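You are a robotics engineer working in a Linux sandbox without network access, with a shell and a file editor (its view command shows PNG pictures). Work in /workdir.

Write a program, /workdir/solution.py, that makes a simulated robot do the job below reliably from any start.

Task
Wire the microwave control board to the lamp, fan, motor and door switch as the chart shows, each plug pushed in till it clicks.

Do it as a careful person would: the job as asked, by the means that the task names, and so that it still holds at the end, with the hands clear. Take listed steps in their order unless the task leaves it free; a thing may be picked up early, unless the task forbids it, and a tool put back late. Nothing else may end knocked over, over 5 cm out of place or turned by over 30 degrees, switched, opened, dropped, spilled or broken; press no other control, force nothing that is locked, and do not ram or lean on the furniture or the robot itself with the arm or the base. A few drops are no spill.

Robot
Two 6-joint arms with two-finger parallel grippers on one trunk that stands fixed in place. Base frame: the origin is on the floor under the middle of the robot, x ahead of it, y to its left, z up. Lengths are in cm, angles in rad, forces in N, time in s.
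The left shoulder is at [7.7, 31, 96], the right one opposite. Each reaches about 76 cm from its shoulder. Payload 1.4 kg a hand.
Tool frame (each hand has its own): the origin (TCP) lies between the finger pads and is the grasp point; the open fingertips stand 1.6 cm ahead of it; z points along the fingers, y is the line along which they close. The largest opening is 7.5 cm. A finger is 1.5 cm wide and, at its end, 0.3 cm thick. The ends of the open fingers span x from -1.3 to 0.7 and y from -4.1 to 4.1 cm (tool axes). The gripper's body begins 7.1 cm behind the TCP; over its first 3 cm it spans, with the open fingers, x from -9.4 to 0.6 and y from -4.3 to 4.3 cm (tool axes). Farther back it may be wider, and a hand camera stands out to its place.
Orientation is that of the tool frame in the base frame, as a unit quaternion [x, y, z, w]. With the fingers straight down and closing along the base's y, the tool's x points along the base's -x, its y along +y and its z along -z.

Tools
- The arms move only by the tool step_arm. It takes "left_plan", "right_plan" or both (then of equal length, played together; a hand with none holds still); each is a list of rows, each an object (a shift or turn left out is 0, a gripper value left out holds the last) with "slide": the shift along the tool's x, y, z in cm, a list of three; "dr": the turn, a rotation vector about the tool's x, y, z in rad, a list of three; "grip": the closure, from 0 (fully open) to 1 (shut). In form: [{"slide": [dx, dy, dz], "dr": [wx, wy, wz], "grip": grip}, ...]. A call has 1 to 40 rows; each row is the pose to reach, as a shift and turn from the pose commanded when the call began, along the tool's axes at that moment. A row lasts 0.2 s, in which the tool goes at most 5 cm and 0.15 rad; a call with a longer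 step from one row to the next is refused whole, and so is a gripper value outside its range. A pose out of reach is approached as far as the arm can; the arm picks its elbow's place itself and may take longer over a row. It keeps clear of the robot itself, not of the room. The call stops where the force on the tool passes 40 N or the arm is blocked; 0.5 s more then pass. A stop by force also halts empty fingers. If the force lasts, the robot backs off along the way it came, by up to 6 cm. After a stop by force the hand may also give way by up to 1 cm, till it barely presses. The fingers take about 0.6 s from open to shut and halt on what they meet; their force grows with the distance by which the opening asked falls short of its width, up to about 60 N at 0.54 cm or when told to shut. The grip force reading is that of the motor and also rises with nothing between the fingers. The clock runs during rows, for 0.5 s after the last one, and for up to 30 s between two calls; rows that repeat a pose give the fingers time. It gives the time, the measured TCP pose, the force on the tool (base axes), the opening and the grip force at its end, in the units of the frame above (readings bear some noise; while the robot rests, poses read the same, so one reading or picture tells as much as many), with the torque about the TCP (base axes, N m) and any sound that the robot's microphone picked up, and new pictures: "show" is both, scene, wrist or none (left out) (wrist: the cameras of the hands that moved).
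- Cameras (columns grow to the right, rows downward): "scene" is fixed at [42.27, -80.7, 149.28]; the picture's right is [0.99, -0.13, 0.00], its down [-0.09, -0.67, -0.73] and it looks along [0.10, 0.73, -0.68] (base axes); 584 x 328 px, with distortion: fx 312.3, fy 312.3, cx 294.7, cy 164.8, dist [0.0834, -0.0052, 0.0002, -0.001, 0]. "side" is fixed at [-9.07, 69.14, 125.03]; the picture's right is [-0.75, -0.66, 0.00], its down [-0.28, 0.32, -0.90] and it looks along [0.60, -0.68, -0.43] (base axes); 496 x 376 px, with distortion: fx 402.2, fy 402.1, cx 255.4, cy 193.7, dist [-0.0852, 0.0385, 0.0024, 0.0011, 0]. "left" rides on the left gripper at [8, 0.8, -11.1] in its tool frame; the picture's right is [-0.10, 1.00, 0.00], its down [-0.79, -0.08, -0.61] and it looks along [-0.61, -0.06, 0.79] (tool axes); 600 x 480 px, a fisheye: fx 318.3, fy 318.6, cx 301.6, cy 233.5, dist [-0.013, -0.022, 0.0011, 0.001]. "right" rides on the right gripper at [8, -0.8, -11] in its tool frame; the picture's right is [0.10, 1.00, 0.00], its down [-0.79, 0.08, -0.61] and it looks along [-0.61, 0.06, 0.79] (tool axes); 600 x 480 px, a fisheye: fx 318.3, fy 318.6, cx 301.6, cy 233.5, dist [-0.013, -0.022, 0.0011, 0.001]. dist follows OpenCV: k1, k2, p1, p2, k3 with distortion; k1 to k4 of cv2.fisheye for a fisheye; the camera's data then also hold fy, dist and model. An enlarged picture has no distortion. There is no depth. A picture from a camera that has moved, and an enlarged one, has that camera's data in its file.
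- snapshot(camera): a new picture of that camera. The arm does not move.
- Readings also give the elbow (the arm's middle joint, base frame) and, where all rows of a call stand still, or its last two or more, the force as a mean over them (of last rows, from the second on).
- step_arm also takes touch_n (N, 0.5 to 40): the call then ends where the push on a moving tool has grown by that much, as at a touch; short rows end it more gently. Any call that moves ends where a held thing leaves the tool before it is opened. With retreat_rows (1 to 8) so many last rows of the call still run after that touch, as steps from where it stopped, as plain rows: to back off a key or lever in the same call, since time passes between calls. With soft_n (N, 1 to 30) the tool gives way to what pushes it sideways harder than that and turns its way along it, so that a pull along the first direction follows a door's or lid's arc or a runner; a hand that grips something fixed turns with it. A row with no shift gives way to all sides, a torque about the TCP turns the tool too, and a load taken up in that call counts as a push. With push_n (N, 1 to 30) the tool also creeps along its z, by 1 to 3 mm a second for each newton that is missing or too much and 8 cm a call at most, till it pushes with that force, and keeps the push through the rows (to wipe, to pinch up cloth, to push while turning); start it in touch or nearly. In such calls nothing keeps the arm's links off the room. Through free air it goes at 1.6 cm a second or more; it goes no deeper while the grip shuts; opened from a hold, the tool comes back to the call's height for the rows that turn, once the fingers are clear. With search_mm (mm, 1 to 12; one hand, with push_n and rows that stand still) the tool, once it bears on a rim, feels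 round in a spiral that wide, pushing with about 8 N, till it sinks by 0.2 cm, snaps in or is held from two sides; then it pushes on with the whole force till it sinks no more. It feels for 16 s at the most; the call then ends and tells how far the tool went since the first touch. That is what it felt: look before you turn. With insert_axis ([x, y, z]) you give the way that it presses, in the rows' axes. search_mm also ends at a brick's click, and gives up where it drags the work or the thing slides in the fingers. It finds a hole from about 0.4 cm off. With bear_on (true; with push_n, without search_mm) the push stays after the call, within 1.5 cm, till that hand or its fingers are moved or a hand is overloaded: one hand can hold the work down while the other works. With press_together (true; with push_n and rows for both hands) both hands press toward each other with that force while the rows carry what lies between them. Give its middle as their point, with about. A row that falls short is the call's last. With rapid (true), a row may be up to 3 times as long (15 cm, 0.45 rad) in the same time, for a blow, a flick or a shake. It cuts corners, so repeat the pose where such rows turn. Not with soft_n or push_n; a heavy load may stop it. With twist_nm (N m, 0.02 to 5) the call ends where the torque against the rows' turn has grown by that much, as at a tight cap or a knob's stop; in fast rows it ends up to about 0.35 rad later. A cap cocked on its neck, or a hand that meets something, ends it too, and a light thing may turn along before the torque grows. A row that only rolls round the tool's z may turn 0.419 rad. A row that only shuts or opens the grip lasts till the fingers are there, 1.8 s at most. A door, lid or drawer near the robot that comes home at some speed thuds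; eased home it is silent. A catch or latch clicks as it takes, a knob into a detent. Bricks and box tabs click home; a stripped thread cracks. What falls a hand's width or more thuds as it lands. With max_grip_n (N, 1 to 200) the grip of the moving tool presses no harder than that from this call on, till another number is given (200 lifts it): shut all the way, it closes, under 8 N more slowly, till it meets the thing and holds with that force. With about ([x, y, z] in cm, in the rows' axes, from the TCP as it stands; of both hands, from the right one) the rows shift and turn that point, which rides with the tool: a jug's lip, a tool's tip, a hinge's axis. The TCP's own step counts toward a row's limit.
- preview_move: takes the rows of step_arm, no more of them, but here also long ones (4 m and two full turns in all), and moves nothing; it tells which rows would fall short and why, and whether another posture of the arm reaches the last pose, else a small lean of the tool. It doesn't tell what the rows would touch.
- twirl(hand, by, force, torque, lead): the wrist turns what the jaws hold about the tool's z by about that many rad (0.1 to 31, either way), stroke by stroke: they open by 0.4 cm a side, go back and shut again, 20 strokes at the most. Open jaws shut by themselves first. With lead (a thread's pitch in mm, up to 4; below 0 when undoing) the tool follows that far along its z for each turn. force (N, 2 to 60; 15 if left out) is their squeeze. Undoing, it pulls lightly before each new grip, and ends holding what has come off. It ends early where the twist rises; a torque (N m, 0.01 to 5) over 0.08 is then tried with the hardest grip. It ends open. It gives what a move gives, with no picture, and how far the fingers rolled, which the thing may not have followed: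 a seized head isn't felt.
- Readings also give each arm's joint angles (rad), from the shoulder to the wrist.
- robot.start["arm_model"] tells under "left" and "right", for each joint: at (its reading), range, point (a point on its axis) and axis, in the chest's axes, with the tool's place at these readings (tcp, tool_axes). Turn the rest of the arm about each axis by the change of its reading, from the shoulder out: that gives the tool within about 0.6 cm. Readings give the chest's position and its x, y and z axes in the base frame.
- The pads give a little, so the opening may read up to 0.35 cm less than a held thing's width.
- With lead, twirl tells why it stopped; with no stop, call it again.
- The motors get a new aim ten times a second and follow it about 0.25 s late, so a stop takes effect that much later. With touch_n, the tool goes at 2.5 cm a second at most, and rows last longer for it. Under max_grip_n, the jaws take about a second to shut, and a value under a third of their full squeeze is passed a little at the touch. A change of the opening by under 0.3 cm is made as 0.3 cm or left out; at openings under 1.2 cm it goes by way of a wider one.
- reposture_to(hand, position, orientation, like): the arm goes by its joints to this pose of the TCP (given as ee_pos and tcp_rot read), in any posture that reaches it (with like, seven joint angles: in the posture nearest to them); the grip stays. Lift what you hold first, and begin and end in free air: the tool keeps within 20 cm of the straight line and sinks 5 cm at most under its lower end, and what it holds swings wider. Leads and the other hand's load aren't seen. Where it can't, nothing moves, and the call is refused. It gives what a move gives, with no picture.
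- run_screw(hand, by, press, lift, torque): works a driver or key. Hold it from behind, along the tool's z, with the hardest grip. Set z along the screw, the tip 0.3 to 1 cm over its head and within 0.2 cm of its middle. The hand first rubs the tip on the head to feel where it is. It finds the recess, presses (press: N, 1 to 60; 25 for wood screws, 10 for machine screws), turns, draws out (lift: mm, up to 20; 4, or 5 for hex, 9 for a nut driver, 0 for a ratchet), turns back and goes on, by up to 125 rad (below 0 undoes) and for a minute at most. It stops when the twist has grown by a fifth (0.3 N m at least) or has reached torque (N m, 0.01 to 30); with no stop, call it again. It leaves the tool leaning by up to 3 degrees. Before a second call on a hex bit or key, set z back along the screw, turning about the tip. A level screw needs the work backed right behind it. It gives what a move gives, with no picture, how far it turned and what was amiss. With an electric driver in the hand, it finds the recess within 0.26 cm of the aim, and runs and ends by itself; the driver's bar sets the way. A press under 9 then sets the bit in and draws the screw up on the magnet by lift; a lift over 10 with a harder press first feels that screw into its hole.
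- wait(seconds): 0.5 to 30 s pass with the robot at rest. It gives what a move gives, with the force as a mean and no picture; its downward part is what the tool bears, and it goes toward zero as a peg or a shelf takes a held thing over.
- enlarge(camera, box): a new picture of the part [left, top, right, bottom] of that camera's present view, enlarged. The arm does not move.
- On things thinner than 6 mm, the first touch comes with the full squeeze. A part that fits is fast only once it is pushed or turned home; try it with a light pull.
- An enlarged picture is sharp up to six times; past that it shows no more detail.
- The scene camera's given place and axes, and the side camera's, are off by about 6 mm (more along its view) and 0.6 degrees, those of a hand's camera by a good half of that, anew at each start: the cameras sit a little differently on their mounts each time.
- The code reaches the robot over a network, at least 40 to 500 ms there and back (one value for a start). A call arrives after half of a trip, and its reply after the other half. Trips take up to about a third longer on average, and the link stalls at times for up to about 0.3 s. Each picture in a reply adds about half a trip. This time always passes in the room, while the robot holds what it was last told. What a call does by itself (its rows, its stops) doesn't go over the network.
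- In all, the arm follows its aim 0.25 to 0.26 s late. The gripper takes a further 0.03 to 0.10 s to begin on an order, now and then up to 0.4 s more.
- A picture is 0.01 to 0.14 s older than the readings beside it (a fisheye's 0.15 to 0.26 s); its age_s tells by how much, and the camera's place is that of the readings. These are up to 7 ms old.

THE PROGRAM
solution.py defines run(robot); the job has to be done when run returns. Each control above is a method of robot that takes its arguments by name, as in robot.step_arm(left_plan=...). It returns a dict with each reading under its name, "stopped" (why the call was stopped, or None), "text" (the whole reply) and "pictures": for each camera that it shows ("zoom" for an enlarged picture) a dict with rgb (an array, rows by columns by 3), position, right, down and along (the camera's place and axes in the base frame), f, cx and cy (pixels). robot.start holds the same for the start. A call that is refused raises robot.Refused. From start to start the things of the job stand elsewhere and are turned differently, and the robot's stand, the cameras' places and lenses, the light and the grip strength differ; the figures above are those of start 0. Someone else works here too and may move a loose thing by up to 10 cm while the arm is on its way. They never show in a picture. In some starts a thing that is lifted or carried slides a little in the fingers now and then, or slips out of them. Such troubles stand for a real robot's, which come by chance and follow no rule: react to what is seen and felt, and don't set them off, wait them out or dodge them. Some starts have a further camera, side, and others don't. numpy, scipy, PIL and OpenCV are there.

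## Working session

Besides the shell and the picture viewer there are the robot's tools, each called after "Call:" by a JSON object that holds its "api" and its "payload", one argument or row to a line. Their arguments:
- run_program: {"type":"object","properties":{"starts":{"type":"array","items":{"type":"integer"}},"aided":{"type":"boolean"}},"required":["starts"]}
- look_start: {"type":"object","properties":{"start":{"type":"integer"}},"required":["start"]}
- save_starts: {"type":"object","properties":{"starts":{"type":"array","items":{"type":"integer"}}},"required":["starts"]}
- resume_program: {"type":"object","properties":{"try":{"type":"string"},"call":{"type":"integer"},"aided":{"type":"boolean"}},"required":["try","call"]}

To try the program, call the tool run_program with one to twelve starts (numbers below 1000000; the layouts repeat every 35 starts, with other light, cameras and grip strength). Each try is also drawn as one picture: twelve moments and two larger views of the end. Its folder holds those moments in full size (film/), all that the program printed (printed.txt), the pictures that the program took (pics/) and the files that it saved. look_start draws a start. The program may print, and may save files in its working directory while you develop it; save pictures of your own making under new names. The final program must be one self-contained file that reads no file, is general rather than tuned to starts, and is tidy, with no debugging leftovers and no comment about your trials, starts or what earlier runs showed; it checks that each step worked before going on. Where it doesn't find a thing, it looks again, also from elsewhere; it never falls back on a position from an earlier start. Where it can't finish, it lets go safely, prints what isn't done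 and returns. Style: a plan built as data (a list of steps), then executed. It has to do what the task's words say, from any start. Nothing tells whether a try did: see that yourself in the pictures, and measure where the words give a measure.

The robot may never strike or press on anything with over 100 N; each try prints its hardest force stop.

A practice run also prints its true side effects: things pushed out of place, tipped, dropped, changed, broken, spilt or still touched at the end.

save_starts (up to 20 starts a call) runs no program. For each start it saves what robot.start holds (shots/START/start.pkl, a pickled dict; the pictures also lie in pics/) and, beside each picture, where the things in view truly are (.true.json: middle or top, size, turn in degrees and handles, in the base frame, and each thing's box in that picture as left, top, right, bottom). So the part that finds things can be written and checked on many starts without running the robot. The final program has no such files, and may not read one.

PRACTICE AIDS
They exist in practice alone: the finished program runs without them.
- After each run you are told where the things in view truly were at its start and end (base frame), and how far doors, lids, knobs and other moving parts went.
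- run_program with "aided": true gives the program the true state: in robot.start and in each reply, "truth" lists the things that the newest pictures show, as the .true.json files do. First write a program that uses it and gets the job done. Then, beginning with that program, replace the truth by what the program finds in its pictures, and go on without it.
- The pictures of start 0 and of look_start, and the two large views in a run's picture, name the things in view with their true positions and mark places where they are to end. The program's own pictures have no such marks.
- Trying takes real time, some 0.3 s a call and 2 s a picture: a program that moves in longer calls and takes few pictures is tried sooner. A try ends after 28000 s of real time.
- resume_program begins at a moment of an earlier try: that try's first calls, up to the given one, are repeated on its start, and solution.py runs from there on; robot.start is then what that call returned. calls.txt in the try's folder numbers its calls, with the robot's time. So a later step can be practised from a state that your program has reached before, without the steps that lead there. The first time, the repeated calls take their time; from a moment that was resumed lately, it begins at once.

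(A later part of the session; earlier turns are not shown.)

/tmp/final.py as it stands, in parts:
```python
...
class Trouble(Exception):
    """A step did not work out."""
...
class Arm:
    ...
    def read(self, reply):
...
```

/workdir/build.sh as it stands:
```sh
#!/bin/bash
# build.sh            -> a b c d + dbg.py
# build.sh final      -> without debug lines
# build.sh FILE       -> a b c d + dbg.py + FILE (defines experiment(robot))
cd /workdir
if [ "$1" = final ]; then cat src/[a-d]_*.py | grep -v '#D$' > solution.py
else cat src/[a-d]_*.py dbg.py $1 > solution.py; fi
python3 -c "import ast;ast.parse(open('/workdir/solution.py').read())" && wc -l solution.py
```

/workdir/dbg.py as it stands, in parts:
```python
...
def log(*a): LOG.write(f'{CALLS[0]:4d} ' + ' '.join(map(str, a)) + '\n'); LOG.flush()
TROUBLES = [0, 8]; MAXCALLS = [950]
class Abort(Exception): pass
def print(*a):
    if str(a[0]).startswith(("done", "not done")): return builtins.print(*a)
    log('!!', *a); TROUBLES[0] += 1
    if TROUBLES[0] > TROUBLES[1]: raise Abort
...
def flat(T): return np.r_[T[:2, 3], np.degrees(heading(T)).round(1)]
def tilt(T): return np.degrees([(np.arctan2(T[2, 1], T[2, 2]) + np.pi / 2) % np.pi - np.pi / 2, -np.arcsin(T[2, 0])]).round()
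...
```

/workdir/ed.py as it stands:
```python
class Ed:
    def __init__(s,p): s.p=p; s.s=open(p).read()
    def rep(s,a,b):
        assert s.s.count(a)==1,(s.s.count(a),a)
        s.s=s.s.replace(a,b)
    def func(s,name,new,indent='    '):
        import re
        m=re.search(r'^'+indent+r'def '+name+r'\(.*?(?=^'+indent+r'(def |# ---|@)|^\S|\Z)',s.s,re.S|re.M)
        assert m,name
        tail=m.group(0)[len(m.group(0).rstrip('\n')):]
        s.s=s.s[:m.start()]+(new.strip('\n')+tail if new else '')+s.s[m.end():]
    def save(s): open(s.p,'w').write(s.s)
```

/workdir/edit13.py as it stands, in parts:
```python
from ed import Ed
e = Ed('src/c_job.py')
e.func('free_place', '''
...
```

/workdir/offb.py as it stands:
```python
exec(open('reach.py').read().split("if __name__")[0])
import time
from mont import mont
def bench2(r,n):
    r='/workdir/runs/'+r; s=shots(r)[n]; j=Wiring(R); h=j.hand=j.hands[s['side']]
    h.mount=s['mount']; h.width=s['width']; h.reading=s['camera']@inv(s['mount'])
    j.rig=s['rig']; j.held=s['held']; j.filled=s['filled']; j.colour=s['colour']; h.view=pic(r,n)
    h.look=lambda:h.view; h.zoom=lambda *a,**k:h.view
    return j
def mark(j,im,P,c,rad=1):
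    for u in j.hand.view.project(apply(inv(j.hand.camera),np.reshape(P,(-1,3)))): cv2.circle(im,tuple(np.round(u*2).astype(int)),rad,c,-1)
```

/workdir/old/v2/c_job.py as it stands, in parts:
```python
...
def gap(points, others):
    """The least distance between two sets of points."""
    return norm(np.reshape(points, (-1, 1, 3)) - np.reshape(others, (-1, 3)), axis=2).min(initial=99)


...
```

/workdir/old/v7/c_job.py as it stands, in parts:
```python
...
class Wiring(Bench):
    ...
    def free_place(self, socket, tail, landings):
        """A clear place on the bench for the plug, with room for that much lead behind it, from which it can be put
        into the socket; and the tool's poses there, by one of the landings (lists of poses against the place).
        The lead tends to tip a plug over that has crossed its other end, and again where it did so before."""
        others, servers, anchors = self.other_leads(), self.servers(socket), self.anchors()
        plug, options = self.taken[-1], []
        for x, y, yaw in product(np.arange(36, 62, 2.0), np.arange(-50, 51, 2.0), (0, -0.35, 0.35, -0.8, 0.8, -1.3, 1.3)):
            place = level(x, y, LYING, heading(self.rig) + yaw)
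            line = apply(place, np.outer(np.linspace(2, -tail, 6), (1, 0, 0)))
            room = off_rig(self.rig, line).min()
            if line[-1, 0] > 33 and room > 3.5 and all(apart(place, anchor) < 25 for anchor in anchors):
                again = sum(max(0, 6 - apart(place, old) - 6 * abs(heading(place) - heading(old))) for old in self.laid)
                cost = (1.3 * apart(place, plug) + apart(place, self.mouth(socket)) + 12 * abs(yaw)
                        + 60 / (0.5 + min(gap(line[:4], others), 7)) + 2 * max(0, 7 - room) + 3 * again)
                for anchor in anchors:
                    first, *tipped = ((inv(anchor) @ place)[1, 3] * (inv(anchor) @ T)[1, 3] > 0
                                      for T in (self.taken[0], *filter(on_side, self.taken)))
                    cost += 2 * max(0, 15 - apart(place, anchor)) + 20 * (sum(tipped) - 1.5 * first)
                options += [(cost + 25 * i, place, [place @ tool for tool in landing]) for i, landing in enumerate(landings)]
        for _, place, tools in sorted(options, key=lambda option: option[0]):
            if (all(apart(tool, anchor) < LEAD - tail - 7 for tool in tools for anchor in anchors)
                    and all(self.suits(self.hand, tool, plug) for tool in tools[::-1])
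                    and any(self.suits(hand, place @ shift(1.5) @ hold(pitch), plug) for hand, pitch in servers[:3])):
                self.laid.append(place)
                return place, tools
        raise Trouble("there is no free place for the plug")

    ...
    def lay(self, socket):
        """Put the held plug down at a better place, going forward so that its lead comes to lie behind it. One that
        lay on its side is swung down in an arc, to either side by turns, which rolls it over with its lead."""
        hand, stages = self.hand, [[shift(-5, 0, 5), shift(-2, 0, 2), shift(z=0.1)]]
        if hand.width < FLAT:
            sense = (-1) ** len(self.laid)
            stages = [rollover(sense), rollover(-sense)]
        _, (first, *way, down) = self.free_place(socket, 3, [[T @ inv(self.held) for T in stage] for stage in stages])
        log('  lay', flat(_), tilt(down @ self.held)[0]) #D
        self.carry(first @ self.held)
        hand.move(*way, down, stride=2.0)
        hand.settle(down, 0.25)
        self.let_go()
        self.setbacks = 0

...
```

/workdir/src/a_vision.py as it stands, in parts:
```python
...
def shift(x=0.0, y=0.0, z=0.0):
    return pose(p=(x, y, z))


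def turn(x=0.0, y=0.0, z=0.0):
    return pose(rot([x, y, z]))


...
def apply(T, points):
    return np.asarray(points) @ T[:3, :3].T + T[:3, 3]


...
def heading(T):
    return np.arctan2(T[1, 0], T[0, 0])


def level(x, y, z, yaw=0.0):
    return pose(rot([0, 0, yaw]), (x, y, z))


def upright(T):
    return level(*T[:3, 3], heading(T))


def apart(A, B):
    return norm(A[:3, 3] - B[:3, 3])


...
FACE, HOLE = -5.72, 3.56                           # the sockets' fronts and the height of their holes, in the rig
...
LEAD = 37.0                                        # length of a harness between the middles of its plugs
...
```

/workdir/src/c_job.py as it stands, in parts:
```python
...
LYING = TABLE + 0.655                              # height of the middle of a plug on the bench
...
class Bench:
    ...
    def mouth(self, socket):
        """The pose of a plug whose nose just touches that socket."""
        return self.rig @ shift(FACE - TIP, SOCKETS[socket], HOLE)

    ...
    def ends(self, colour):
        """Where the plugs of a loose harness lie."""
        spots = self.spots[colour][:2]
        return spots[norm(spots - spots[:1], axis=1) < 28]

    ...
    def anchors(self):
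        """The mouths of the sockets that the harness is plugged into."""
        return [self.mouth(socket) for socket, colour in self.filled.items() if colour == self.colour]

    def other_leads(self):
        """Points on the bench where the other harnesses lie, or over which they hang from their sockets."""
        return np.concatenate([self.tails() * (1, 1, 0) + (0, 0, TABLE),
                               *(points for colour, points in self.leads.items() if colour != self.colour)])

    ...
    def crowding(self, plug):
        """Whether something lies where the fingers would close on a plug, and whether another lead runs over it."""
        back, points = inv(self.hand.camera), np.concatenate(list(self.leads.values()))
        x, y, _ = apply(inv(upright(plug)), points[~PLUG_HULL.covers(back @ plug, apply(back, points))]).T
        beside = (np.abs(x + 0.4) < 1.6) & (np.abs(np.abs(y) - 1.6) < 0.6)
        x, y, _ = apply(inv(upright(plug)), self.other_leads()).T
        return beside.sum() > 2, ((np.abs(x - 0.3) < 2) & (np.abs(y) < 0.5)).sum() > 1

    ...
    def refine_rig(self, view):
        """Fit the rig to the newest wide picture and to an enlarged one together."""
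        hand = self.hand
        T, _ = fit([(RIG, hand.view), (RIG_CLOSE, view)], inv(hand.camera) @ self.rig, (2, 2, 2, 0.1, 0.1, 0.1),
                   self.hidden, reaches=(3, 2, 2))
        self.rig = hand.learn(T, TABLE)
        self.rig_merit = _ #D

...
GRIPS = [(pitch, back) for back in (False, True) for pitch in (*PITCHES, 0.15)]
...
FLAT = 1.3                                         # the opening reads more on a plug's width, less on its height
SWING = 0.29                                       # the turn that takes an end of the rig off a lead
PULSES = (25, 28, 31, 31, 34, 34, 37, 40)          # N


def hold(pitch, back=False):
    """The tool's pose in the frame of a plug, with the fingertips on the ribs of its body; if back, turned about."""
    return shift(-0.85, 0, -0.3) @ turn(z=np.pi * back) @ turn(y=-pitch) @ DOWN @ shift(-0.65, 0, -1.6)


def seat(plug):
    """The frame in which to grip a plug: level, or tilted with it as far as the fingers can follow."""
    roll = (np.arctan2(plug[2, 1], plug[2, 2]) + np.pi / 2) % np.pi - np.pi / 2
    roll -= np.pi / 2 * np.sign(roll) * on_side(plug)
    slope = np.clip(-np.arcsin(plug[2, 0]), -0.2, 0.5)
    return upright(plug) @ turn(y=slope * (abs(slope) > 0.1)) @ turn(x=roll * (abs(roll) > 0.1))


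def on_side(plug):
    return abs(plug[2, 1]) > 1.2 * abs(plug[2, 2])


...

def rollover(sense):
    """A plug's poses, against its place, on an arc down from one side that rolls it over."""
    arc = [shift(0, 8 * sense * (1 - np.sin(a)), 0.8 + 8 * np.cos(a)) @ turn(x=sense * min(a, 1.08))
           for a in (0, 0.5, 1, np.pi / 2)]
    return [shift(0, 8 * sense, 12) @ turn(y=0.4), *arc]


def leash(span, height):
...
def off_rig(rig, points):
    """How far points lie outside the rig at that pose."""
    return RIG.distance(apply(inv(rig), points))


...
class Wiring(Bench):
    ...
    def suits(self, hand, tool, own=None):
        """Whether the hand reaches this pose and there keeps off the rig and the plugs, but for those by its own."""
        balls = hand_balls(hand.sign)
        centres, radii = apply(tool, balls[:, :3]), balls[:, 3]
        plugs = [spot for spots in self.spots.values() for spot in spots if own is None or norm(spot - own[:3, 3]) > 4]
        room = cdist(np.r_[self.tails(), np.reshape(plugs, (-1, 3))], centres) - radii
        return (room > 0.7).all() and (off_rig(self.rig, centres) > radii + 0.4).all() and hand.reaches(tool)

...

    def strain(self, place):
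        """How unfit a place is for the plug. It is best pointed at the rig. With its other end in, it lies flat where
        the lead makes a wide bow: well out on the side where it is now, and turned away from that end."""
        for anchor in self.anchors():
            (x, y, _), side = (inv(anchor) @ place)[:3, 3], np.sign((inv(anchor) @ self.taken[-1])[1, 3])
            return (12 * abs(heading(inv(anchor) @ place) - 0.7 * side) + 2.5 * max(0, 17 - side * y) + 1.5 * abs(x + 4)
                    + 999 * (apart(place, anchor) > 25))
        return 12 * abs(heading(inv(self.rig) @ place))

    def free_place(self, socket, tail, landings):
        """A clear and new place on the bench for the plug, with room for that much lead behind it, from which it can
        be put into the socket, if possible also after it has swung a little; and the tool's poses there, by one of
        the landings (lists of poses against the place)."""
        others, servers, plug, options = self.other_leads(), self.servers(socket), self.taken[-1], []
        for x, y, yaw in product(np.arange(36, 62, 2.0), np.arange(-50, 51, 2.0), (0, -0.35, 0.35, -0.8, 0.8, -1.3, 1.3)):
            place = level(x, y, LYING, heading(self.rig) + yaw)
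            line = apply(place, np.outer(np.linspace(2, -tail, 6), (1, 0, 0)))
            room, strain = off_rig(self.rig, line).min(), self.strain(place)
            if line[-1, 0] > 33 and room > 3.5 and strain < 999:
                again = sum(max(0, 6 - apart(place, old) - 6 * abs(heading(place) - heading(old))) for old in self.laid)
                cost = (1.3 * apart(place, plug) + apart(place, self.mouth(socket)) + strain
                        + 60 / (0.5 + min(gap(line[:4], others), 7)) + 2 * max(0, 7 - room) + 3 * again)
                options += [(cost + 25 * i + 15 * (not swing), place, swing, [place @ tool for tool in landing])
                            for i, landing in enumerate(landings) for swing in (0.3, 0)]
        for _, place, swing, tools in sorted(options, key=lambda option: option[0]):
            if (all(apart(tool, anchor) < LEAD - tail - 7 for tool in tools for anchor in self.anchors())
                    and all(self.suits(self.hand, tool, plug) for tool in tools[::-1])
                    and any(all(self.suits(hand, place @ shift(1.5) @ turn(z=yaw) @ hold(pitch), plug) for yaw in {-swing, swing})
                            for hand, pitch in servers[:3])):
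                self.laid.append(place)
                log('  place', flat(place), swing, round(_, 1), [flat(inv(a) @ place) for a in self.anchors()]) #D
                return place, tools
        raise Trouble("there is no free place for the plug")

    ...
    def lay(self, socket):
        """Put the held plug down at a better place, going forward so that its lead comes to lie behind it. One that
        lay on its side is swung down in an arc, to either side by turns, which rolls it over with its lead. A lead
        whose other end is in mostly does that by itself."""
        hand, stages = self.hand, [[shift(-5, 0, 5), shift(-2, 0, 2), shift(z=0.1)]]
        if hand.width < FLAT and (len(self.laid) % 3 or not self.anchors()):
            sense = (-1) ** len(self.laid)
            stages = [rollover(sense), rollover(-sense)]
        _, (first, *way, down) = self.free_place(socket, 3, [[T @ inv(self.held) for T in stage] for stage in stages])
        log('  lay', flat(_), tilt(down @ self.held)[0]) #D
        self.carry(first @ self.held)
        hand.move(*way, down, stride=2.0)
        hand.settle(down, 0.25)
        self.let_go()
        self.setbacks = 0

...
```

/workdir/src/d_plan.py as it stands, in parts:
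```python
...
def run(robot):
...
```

View /workdir/m.png

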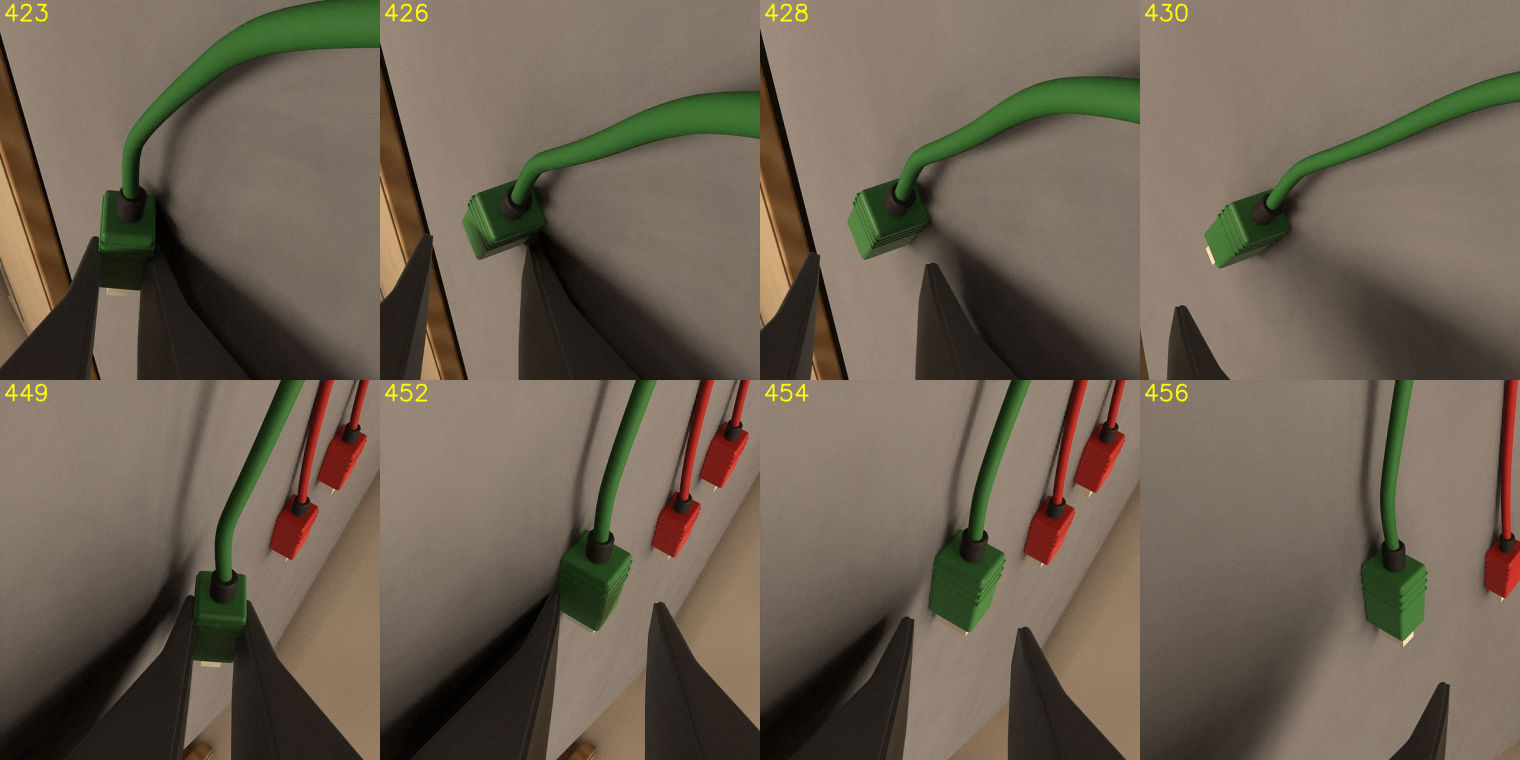

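```bash
cd /workdir && cat > edit14.py <<'EOF'
from ed import Ed
e = Ed('src/c_job.py')
e.func('strain', '''
    def strain(self, place):
        """How unfit a place is for the plug. It is best pointed at the rig. With its other end in, the lead's shape
        decides how it lies: it is put out on the side where it is now, in another bow each time that it has tipped."""
        for anchor in self.anchors():
            back, tipped = inv(anchor), sum(map(on_side, self.taken))
            side = np.sign((back @ self.taken[-1])[1, 3])
            x, y, yaw = BOWS[tipped % len(BOWS)] * np.array([1, side, side])
            return 2.5 * apart(back @ place, shift(x, y)) + 18 * abs(heading(back @ place) - yaw)
        return 12 * abs(heading(inv(self.rig) @ place))
''')
e.rep('''            room, strain = off_rig(self.rig, line).min(), self.strain(place)
            if line[-1, 0] > 33 and room > 3.5 and strain < 999:
''', '''            room = off_rig(self.rig, line).min()
            if line[-1, 0] > 33 and room > 3.5 and all(apart(place, anchor) < 25 for anchor in self.anchors()):
''')
e.rep("self.mouth(socket)) + strain\n", "self.mouth(socket)) + self.strain(place)\n")
e.rep(''' which rolls it over with its lead. A lead
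        whose other end is in mostly does that by itself."""''', ''' which rolls it over with its lead."""''')
e.rep('''        if hand.width < FLAT and (len(self.laid) % 3 or not self.anchors()):
            sense = (-1) ** len(self.laid)''', '''        if hand.width < FLAT:
            sense = hand.sign * (-1) ** len(self.laid)''')
e.func('rollover', '''
def rollover(sense):
    """A plug's poses, against its place, on an arc down from behind and one side that rolls it over."""
    arc = [shift(-4 * np.cos(a), 8 * sense * (1 - np.sin(a)), 0.8 + 8 * np.cos(a)) @ turn(x=sense * min(a, 1.08))
           for a in (0, 0.5, 1, np.pi / 2)]
    return [shift(-4, 8 * sense, 12) @ turn(y=0.4), *arc]
''', indent='')
e.rep('''PULSES = (25, 28, 31, 31, 34, 34, 37, 40)          # N
''', '''PULSES = (25, 28, 31, 31, 34, 34, 37, 40)          # N

# Places for a plug against its other end in the socket, as (ahead, outward, yaw outward).
BOWS = ((-4, 19, 0.7), (-3, 24, 0.8), (-9, 13, 0), (2, 20, 0.35), (-12, 16, 1.3), (-10, 8, -0.35))
''')
e.func('ways_on', '''
    def crosses(self, plug, socket):
        """Whether this plug of a loose harness would pass its twin on the way to the socket. That loops the lead,
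        which tends to tip the twin over."""
        twins = [end for end in self.ends(self.colour) if norm(end - plug[:3, 3]) > 2 and not self.anchors()]
        return any(apply(inv(upright(plug)), twin)[1] * apply(inv(self.mouth(socket)), twin)[1] < 0 for twin in twins)

    def ways_on(self, plugs, socket):
        """The ways to go on, as (cost, step, plug, hand, grip): plug it in, move it first (by its upper half, where
        the fingers would catch more), draw it by its lead or lay the whole harness afresh."""
        ways, servers = [] if self.anchors() else [(2.3, "hoist", plugs[0], None, None)], self.servers(socket)
        for plug in plugs:
            far = apart(plug, self.mouth(socket)) / 200 + 2 * self.crosses(plug, socket) / (1 + len(self.taken))
            crowded, covered = self.crowding(plug)
            if crowded or covered or far > 0.5: log('  crowded', flat(plug), crowded, covered, round(far, 2)) #D
            ways.append((2.4 + far, "drag", plug, None, None))
            for hand, grip in product(self.hands.values(), GRIPS):
                if self.suits(hand, seat(plug) @ hold(*grip), plug):
                    cost = 0.44 + 0.07 * GRIPS.index(grip) + far + 1.5 * covered - hand.sign * plug[1, 3] / 1000
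                    ways.append((cost + 1 + 0.2 * crowded, "lift" if crowded else "move", plug, hand, grip))
                    if not on_side(plug) and not grip[1] and (hand, grip[0]) in servers:
                        ways.append((cost + 0.8 * crowded, "insert", plug, hand, grip))
        return ways
''')
e.save()
EOF
python3 edit14.py && ./build.sh && python3 names.py | tail -2 && python3 t23.py; grep -n 'def apart' -A3 src/a_vision.py; grep -n 'def apply' -A3 src/a_vision.py
```

```text
1805 solution.py
attrs undefined set()
long lines [] lines 1686
039_start216 green 5 from [ 59. -29.  14.] [11. -6. 12.] to [ 56. -34. -43.] rel [  7. -10. -46.] 0.27
039_start233 yellow 3 from [ 52.  29. -17.] [  3.  11. -14.] to [48. 32. 43.] rel [-1. 15. 46.] 0.27
039_start232 yellow 3 from [66. 25. 17.] [20. 10. 16.] to [46. 28. 47.] rel [-1. 13. 46.] 0.27
039_start225 red 2 from [ 42. -25. -51.] [ -3. -20. -49.] to [ 38. -18. -48.] rel [ -8. -13. -46.] 1.3
036_start167 blue 4 from [47. 26. 58.] [ 6. 22. 48.] to [36. 20. 56.] rel [-6. 18. 46.] 0.32
038_start196 red 2 from [ 48. -29. -65.] [  3. -24. -56.] to [ 38. -20. -55.] rel [ -8. -16. -46.] 1.04
037_start180 red 2 from [ 50. -33. -61.] [ -3. -28. -60.] to [ 40. -16. -47.] rel [-13. -11. -46.] 4.72
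038_start203 red 2 from [ 44. -21. -79.] [-10. -20. -86.] to [ 42. -14. -40.] rel [-11. -12. -46.] 1.54
038_start205 red 2 from [  41.  -35. -102.] [  1. -26. -90.] to [ 36. -20. -58.] rel [ -7. -13. -46.] 1.74
036_start153 red 2 from [ 49. -29. -44.] [  8. -24. -35.] to [ 38. -22. -55.] rel [ -4. -18. -46.] 0.27
036_start156 blue 4 from [47. 30. 56.] [10. 26. 43.] to [36. 20. 59.] rel [-3. 19. 46.] 0.27
039_start237 blue 4 from [46. 30. 59.] [ 6. 26. 49.] to [36. 20. 56.] rel [-6. 18. 46.] 0.37
70:def apart(A, B):
71-    return norm(A[:3, 3] - B[:3, 3])
72-
73-
50:def apply(T, points):
51-    return np.asarray(points) @ T[:3, :3].T + T[:3, 3]
52-
53-
```

```bash
cd /workdir && python3 - <<'EOF'
from ed import Ed
e = Ed('src/c_job.py')
e.func('strain', '''
    def detour(self, place, socket):
        """How unfit a place is for the plug. It is best on the way and pointed at the rig. With its other end in, the
        lead's shape decides how it lies: it goes out on the side where it is, in a new bow each time it has tipped."""
        for anchor in self.anchors():
            back, tipped = inv(anchor), sum(map(on_side, self.taken))
            side = np.sign((back @ self.taken[-1])[1, 3])
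            x, y, yaw = BOWS[tipped % len(BOWS)] * np.array([1, side, side])
            return 2 * apart(back @ place, shift(x, y, -HOLE)) + 18 * abs(heading(back @ place) - yaw)
        return 1.3 * apart(place, self.taken[-1]) + apart(place, self.mouth(socket)) + 12 * abs(heading(inv(self.rig) @ place))
''')
e.rep('''                cost = (1.3 * apart(place, plug) + apart(place, self.mouth(socket)) + self.strain(place)
                        + 60 / (0.5 + min(gap(line[:4], others), 7)) + 2 * max(0, 7 - room) + 3 * again)
''', '''                cost = (self.detour(place, socket) + 60 / (0.5 + min(gap(line[:4], others), 7)) + 2 * max(0, 7 - room)
                        + 3 * again)
''')
e.save()
s=open('t23.py').read()
s+='''    if run[4:] in ('start216','start233','start232','start167','start225'):
        out=[]
        for k in range(5):
            j.taken=[plug@turn(x=np.pi/2)]*(k+1); j.laid=j.laid[1:] if k==0 else j.laid; sense=j.hand.sign*(-1)**len(j.laid)
            place,tools=j.free_place(socket,3,[[T@inv(held) for T in rollover(q)] for q in (sense,-sense)])
            out.append((flat(inv(A)@place).round().astype(int).tolist(),int(tilt(tools[-1]@held)[0])))
        builtins.print('    ',out)
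'''
open('t23.py','w').write(s)
EOF
./build.sh && python3 names.py | tail -2 && python3 t23.py
```

```text
1805 solution.py
attrs undefined set()
long lines [] lines 1686
039_start216 green 5 from [ 59. -29.  14.] [11. -6. 12.] to [ 44. -46. -43.] rel [ -6. -22. -46.] 0.26Traceback (most recent call last):
  File "/workdir/t23.py", line 25, in <module>
    out.append((flat(inv(A)@place).round().astype(int).tolist(),int(tilt(tools[-1]@held)[0])))
                                                                    ^^^^
NameError: name 'tilt' is not defined. Did you mean: 'twist'?
```

```bash
cd /workdir && sed -i 's/int(tilt(tools\[-1\]@held)\[0\])/int(np.sign((tools[-1]@held)[2,1]))/' t23.py && python3 t23.py
```

```text
039_start216 green 5 from [ 59. -29.  14.] [11. -6. 12.] to [ 44. -46. -43.] rel [ -6. -22. -46.] 0.27
     [([-4, -24, -46], 1), ([-13, -16, 0], 1), ([-1, -16, -20], -1), ([-13, -18, -46], 1), ([-11, -6, 20], -1)]
039_start233 yellow 3 from [ 52.  29. -17.] [  3.  11. -14.] to [46. 36. 43.] rel [-3. 19. 46.] 0.28
     [([-3, 17, 20], 1), ([-9, 12, 0], -1), ([-1, 17, 20], 1), ([-11, 16, 46], -1), ([-11, 8, -20], 1)]
039_start232 yellow 3 from [66. 25. 17.] [20. 10. 16.] to [42. 30. 47.] rel [-5. 15. 46.] 0.27
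     [([-5, 15, 20], 1), ([-9, 13, 0], -1), ([1, 15, -20], 1), ([-11, 15, 20], -1), ([-11, 7, -20], 1)]
039_start225 red 2 from [ 42. -25. -51.] [ -3. -20. -49.] to [ 38. -18. -48.] rel [ -8. -13. -46.] 1.15
     [([-10, -11, 0], -1), ([-10, -5, 0], 1), ([-10, -11, 0], -1), ([-10, -5, 0], 1), ([-10, -7, 20], -1)]
036_start167 blue 4 from [47. 26. 58.] [ 6. 22. 48.] to [36. 20. 56.] rel [-6. 18. 46.] 0.28
     [([-8, 8, -20], 1), ([-7, 12, 0], -1), ([-8, 6, -20], 1), ([-8, 4, 46], -1), ([-8, 4, -46], 1)]
038_start196 red 2 from [ 48. -29. -65.] [  3. -24. -56.] to [ 38. -20. -55.] rel [ -8. -16. -46.] 0.69
037_start180 red 2 from [ 50. -33. -61.] [ -3. -28. -60.] to [ 40. -16. -47.] rel [-13. -11. -46.] 3.33
038_start203 red 2 from [ 44. -21. -79.] [-10. -20. -86.] to [ 42. -14. -40.] rel [-11. -12. -46.] 1.9
038_start205 red 2 from [  41.  -35. -102.] [  1. -26. -90.] to [ 36. -20. -58.] rel [ -7. -13. -46.] 1.22
036_start153 red 2 from [ 49. -29. -44.] [  8. -24. -35.] to [ 38. -22. -55.] rel [ -4. -18. -46.] 0.26
036_start156 blue 4 from [47. 30. 56.] [10. 26. 43.] to [36. 20. 59.] rel [-3. 19. 46.] 0.26
039_start237 blue 4 from [46. 30. 59.] [ 6. 26. 49.] to [36. 20. 56.] rel [-6. 18. 46.] 0.31
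```

```bash
cd /workdir && python3 - <<'EOF'
from ed import Ed
e = Ed('src/c_job.py')
e.func('free_place', '''
    def free_place(self, socket, tail, landings, final=True):
        """A clear and new place on the bench for the plug, with room for that much lead behind it, and the tool's poses
        there, by one of the landings (lists of poses against the place). From a final place it can be put into the
        socket, if possible also after it has swung a little."""
        others, servers, anchors, options = self.other_leads(), self.servers(socket), self.anchors(), []
        for x, y, yaw in product(np.arange(36, 62, 2.0), np.arange(-50, 51, 2.0), (0, -0.35, 0.35, -0.8, 0.8, -1.3, 1.3)):
            place = level(x, y, LYING, heading(self.rig) + yaw)
            line = apply(place, np.outer(np.linspace(2, -tail, 6), (1, 0, 0)))
            room = off_rig(self.rig, line).min()
            if line[-1, 0] > 33 and room > 3.5 and all(apart(place, anchor) < 25 for anchor in anchors):
                again = sum(max(0, 6 - apart(place, old) - 6 * abs(heading(place) - heading(old))) for old in self.laid)
                cost = (self.detour(place, socket) + 60 / (0.5 + min(gap(line[:4], others), 7)) + 2 * max(0, 7 - room)
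                        + 3 * again)
                options += [(cost + 25 * i + 15 * j, place, [place @ tool for tool in landing], swings)
                            for i, landing in enumerate(landings)
                            for j, swings in enumerate([(-0.3, 0.3), (0,)] if final else [()])]
        for _, place, tools, swings in sorted(options, key=lambda option: option[0]):
            if (all(apart(tool, anchor) < LEAD - tail - 6 for tool in tools for anchor in anchors)
                    and all(self.suits(self.hand, tool, self.taken[-1]) for tool in tools[::-1])
                    and any(all(self.suits(hand, place @ shift(1.5) @ turn(z=swing) @ hold(pitch), self.taken[-1])
                                for swing in swings) for hand, pitch in servers[:3])):
                self.laid.append(place)
                log('  place', flat(place), swings, round(_, 1), [flat(inv(a) @ place) for a in anchors]) #D
                return place, tools
        raise Trouble("there is no free place for the plug")
''')
e.rep('''        hand, stages = self.hand, [[shift(-5, 0, 5), shift(-2, 0, 2), shift(z=0.1)]]
        if hand.width < FLAT:
            sense = hand.sign * (-1) ** len(self.laid)
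            stages = [rollover(sense), rollover(-sense)]
        _, (first, *way, down) = self.free_place(socket, 3, [[T @ inv(self.held) for T in stage] for stage in stages])
''', '''        hand = self.hand
        flat, sense = hand.width > FLAT, hand.sign * (-1) ** len(self.laid)
        stages = [[shift(-5, 0, 5), shift(-2, 0, 2), shift(z=0.1)]] if flat else [rollover(sense), rollover(-sense)]
        _, (first, *way, down) = self.free_place(socket, 3, [[T @ inv(self.held) for T in stage] for stage in stages], flat)
'''.replace('flat', 'level_'))
e.s = e.s.replace('level_', 'plain')
e.save()
s=open('t23.py').read().replace("for q in (sense,-sense)])","for q in (sense,-sense)],False)"); open('t23.py','w').write(s)
EOF
./build.sh && python3 names.py | tail -2 && python3 t23.py | head -10
```

```text
1805 solution.py
attrs undefined set()
long lines [] lines 1686
039_start216 green 5 from [ 59. -29.  14.] [11. -6. 12.] to [ 44. -46. -43.] rel [ -6. -22. -46.] 0.29
     [([-4, -24, -46], 1), ([-13, -16, 0], 1), ([-1, -16, -20], -1), ([-13, -18, -46], 1), ([-11, -6, 20], -1)]
039_start233 yellow 3 from [ 52.  29. -17.] [  3.  11. -14.] to [46. 36. 43.] rel [-3. 19. 46.] 0.26
     [([-3, 17, 20], 1), ([-9, 12, 0], -1), ([3, 17, 0], 1), ([-11, 16, 46], -1), ([-11, 8, -20], 1)]
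039_start232 yellow 3 from [66. 25. 17.] [20. 10. 16.] to [42. 30. 47.] rel [-5. 15. 46.] 0.27
     [([-5, 15, 20], 1), ([-9, 13, 0], -1), ([-1, 17, 0], 1), ([-11, 15, 20], -1), ([-11, 7, -20], 1)]
039_start225 red 2 from [ 42. -25. -51.] [ -3. -20. -49.] to [ 38. -18. -48.] rel [ -8. -13. -46.] 1.15
     [([-4, -23, -20], 1), ([-10, -13, 0], 1), ([2, -21, -20], 1), ([-10, -19, -20], 1), ([-10, -7, 20], -1)]
036_start167 blue 4 from [47. 26. 58.] [ 6. 22. 48.] to [36. 20. 56.] rel [-6. 18. 46.] 0.29
     [([-3, 23, 20], -1), ([-7, 10, 0], -1), ([3, 22, 20], -1), ([-8, 4, 46], -1), ([-8, 6, -20], 1)]
```

```bash
cd /workdir && sed -i 's/TROUBLES = \[0, 8\]; MAXCALLS = \[950\]/TROUBLES = [0, 20]; MAXCALLS = [1400]/' dbg.py && ./build.sh
```

```text
1805 solution.py
```

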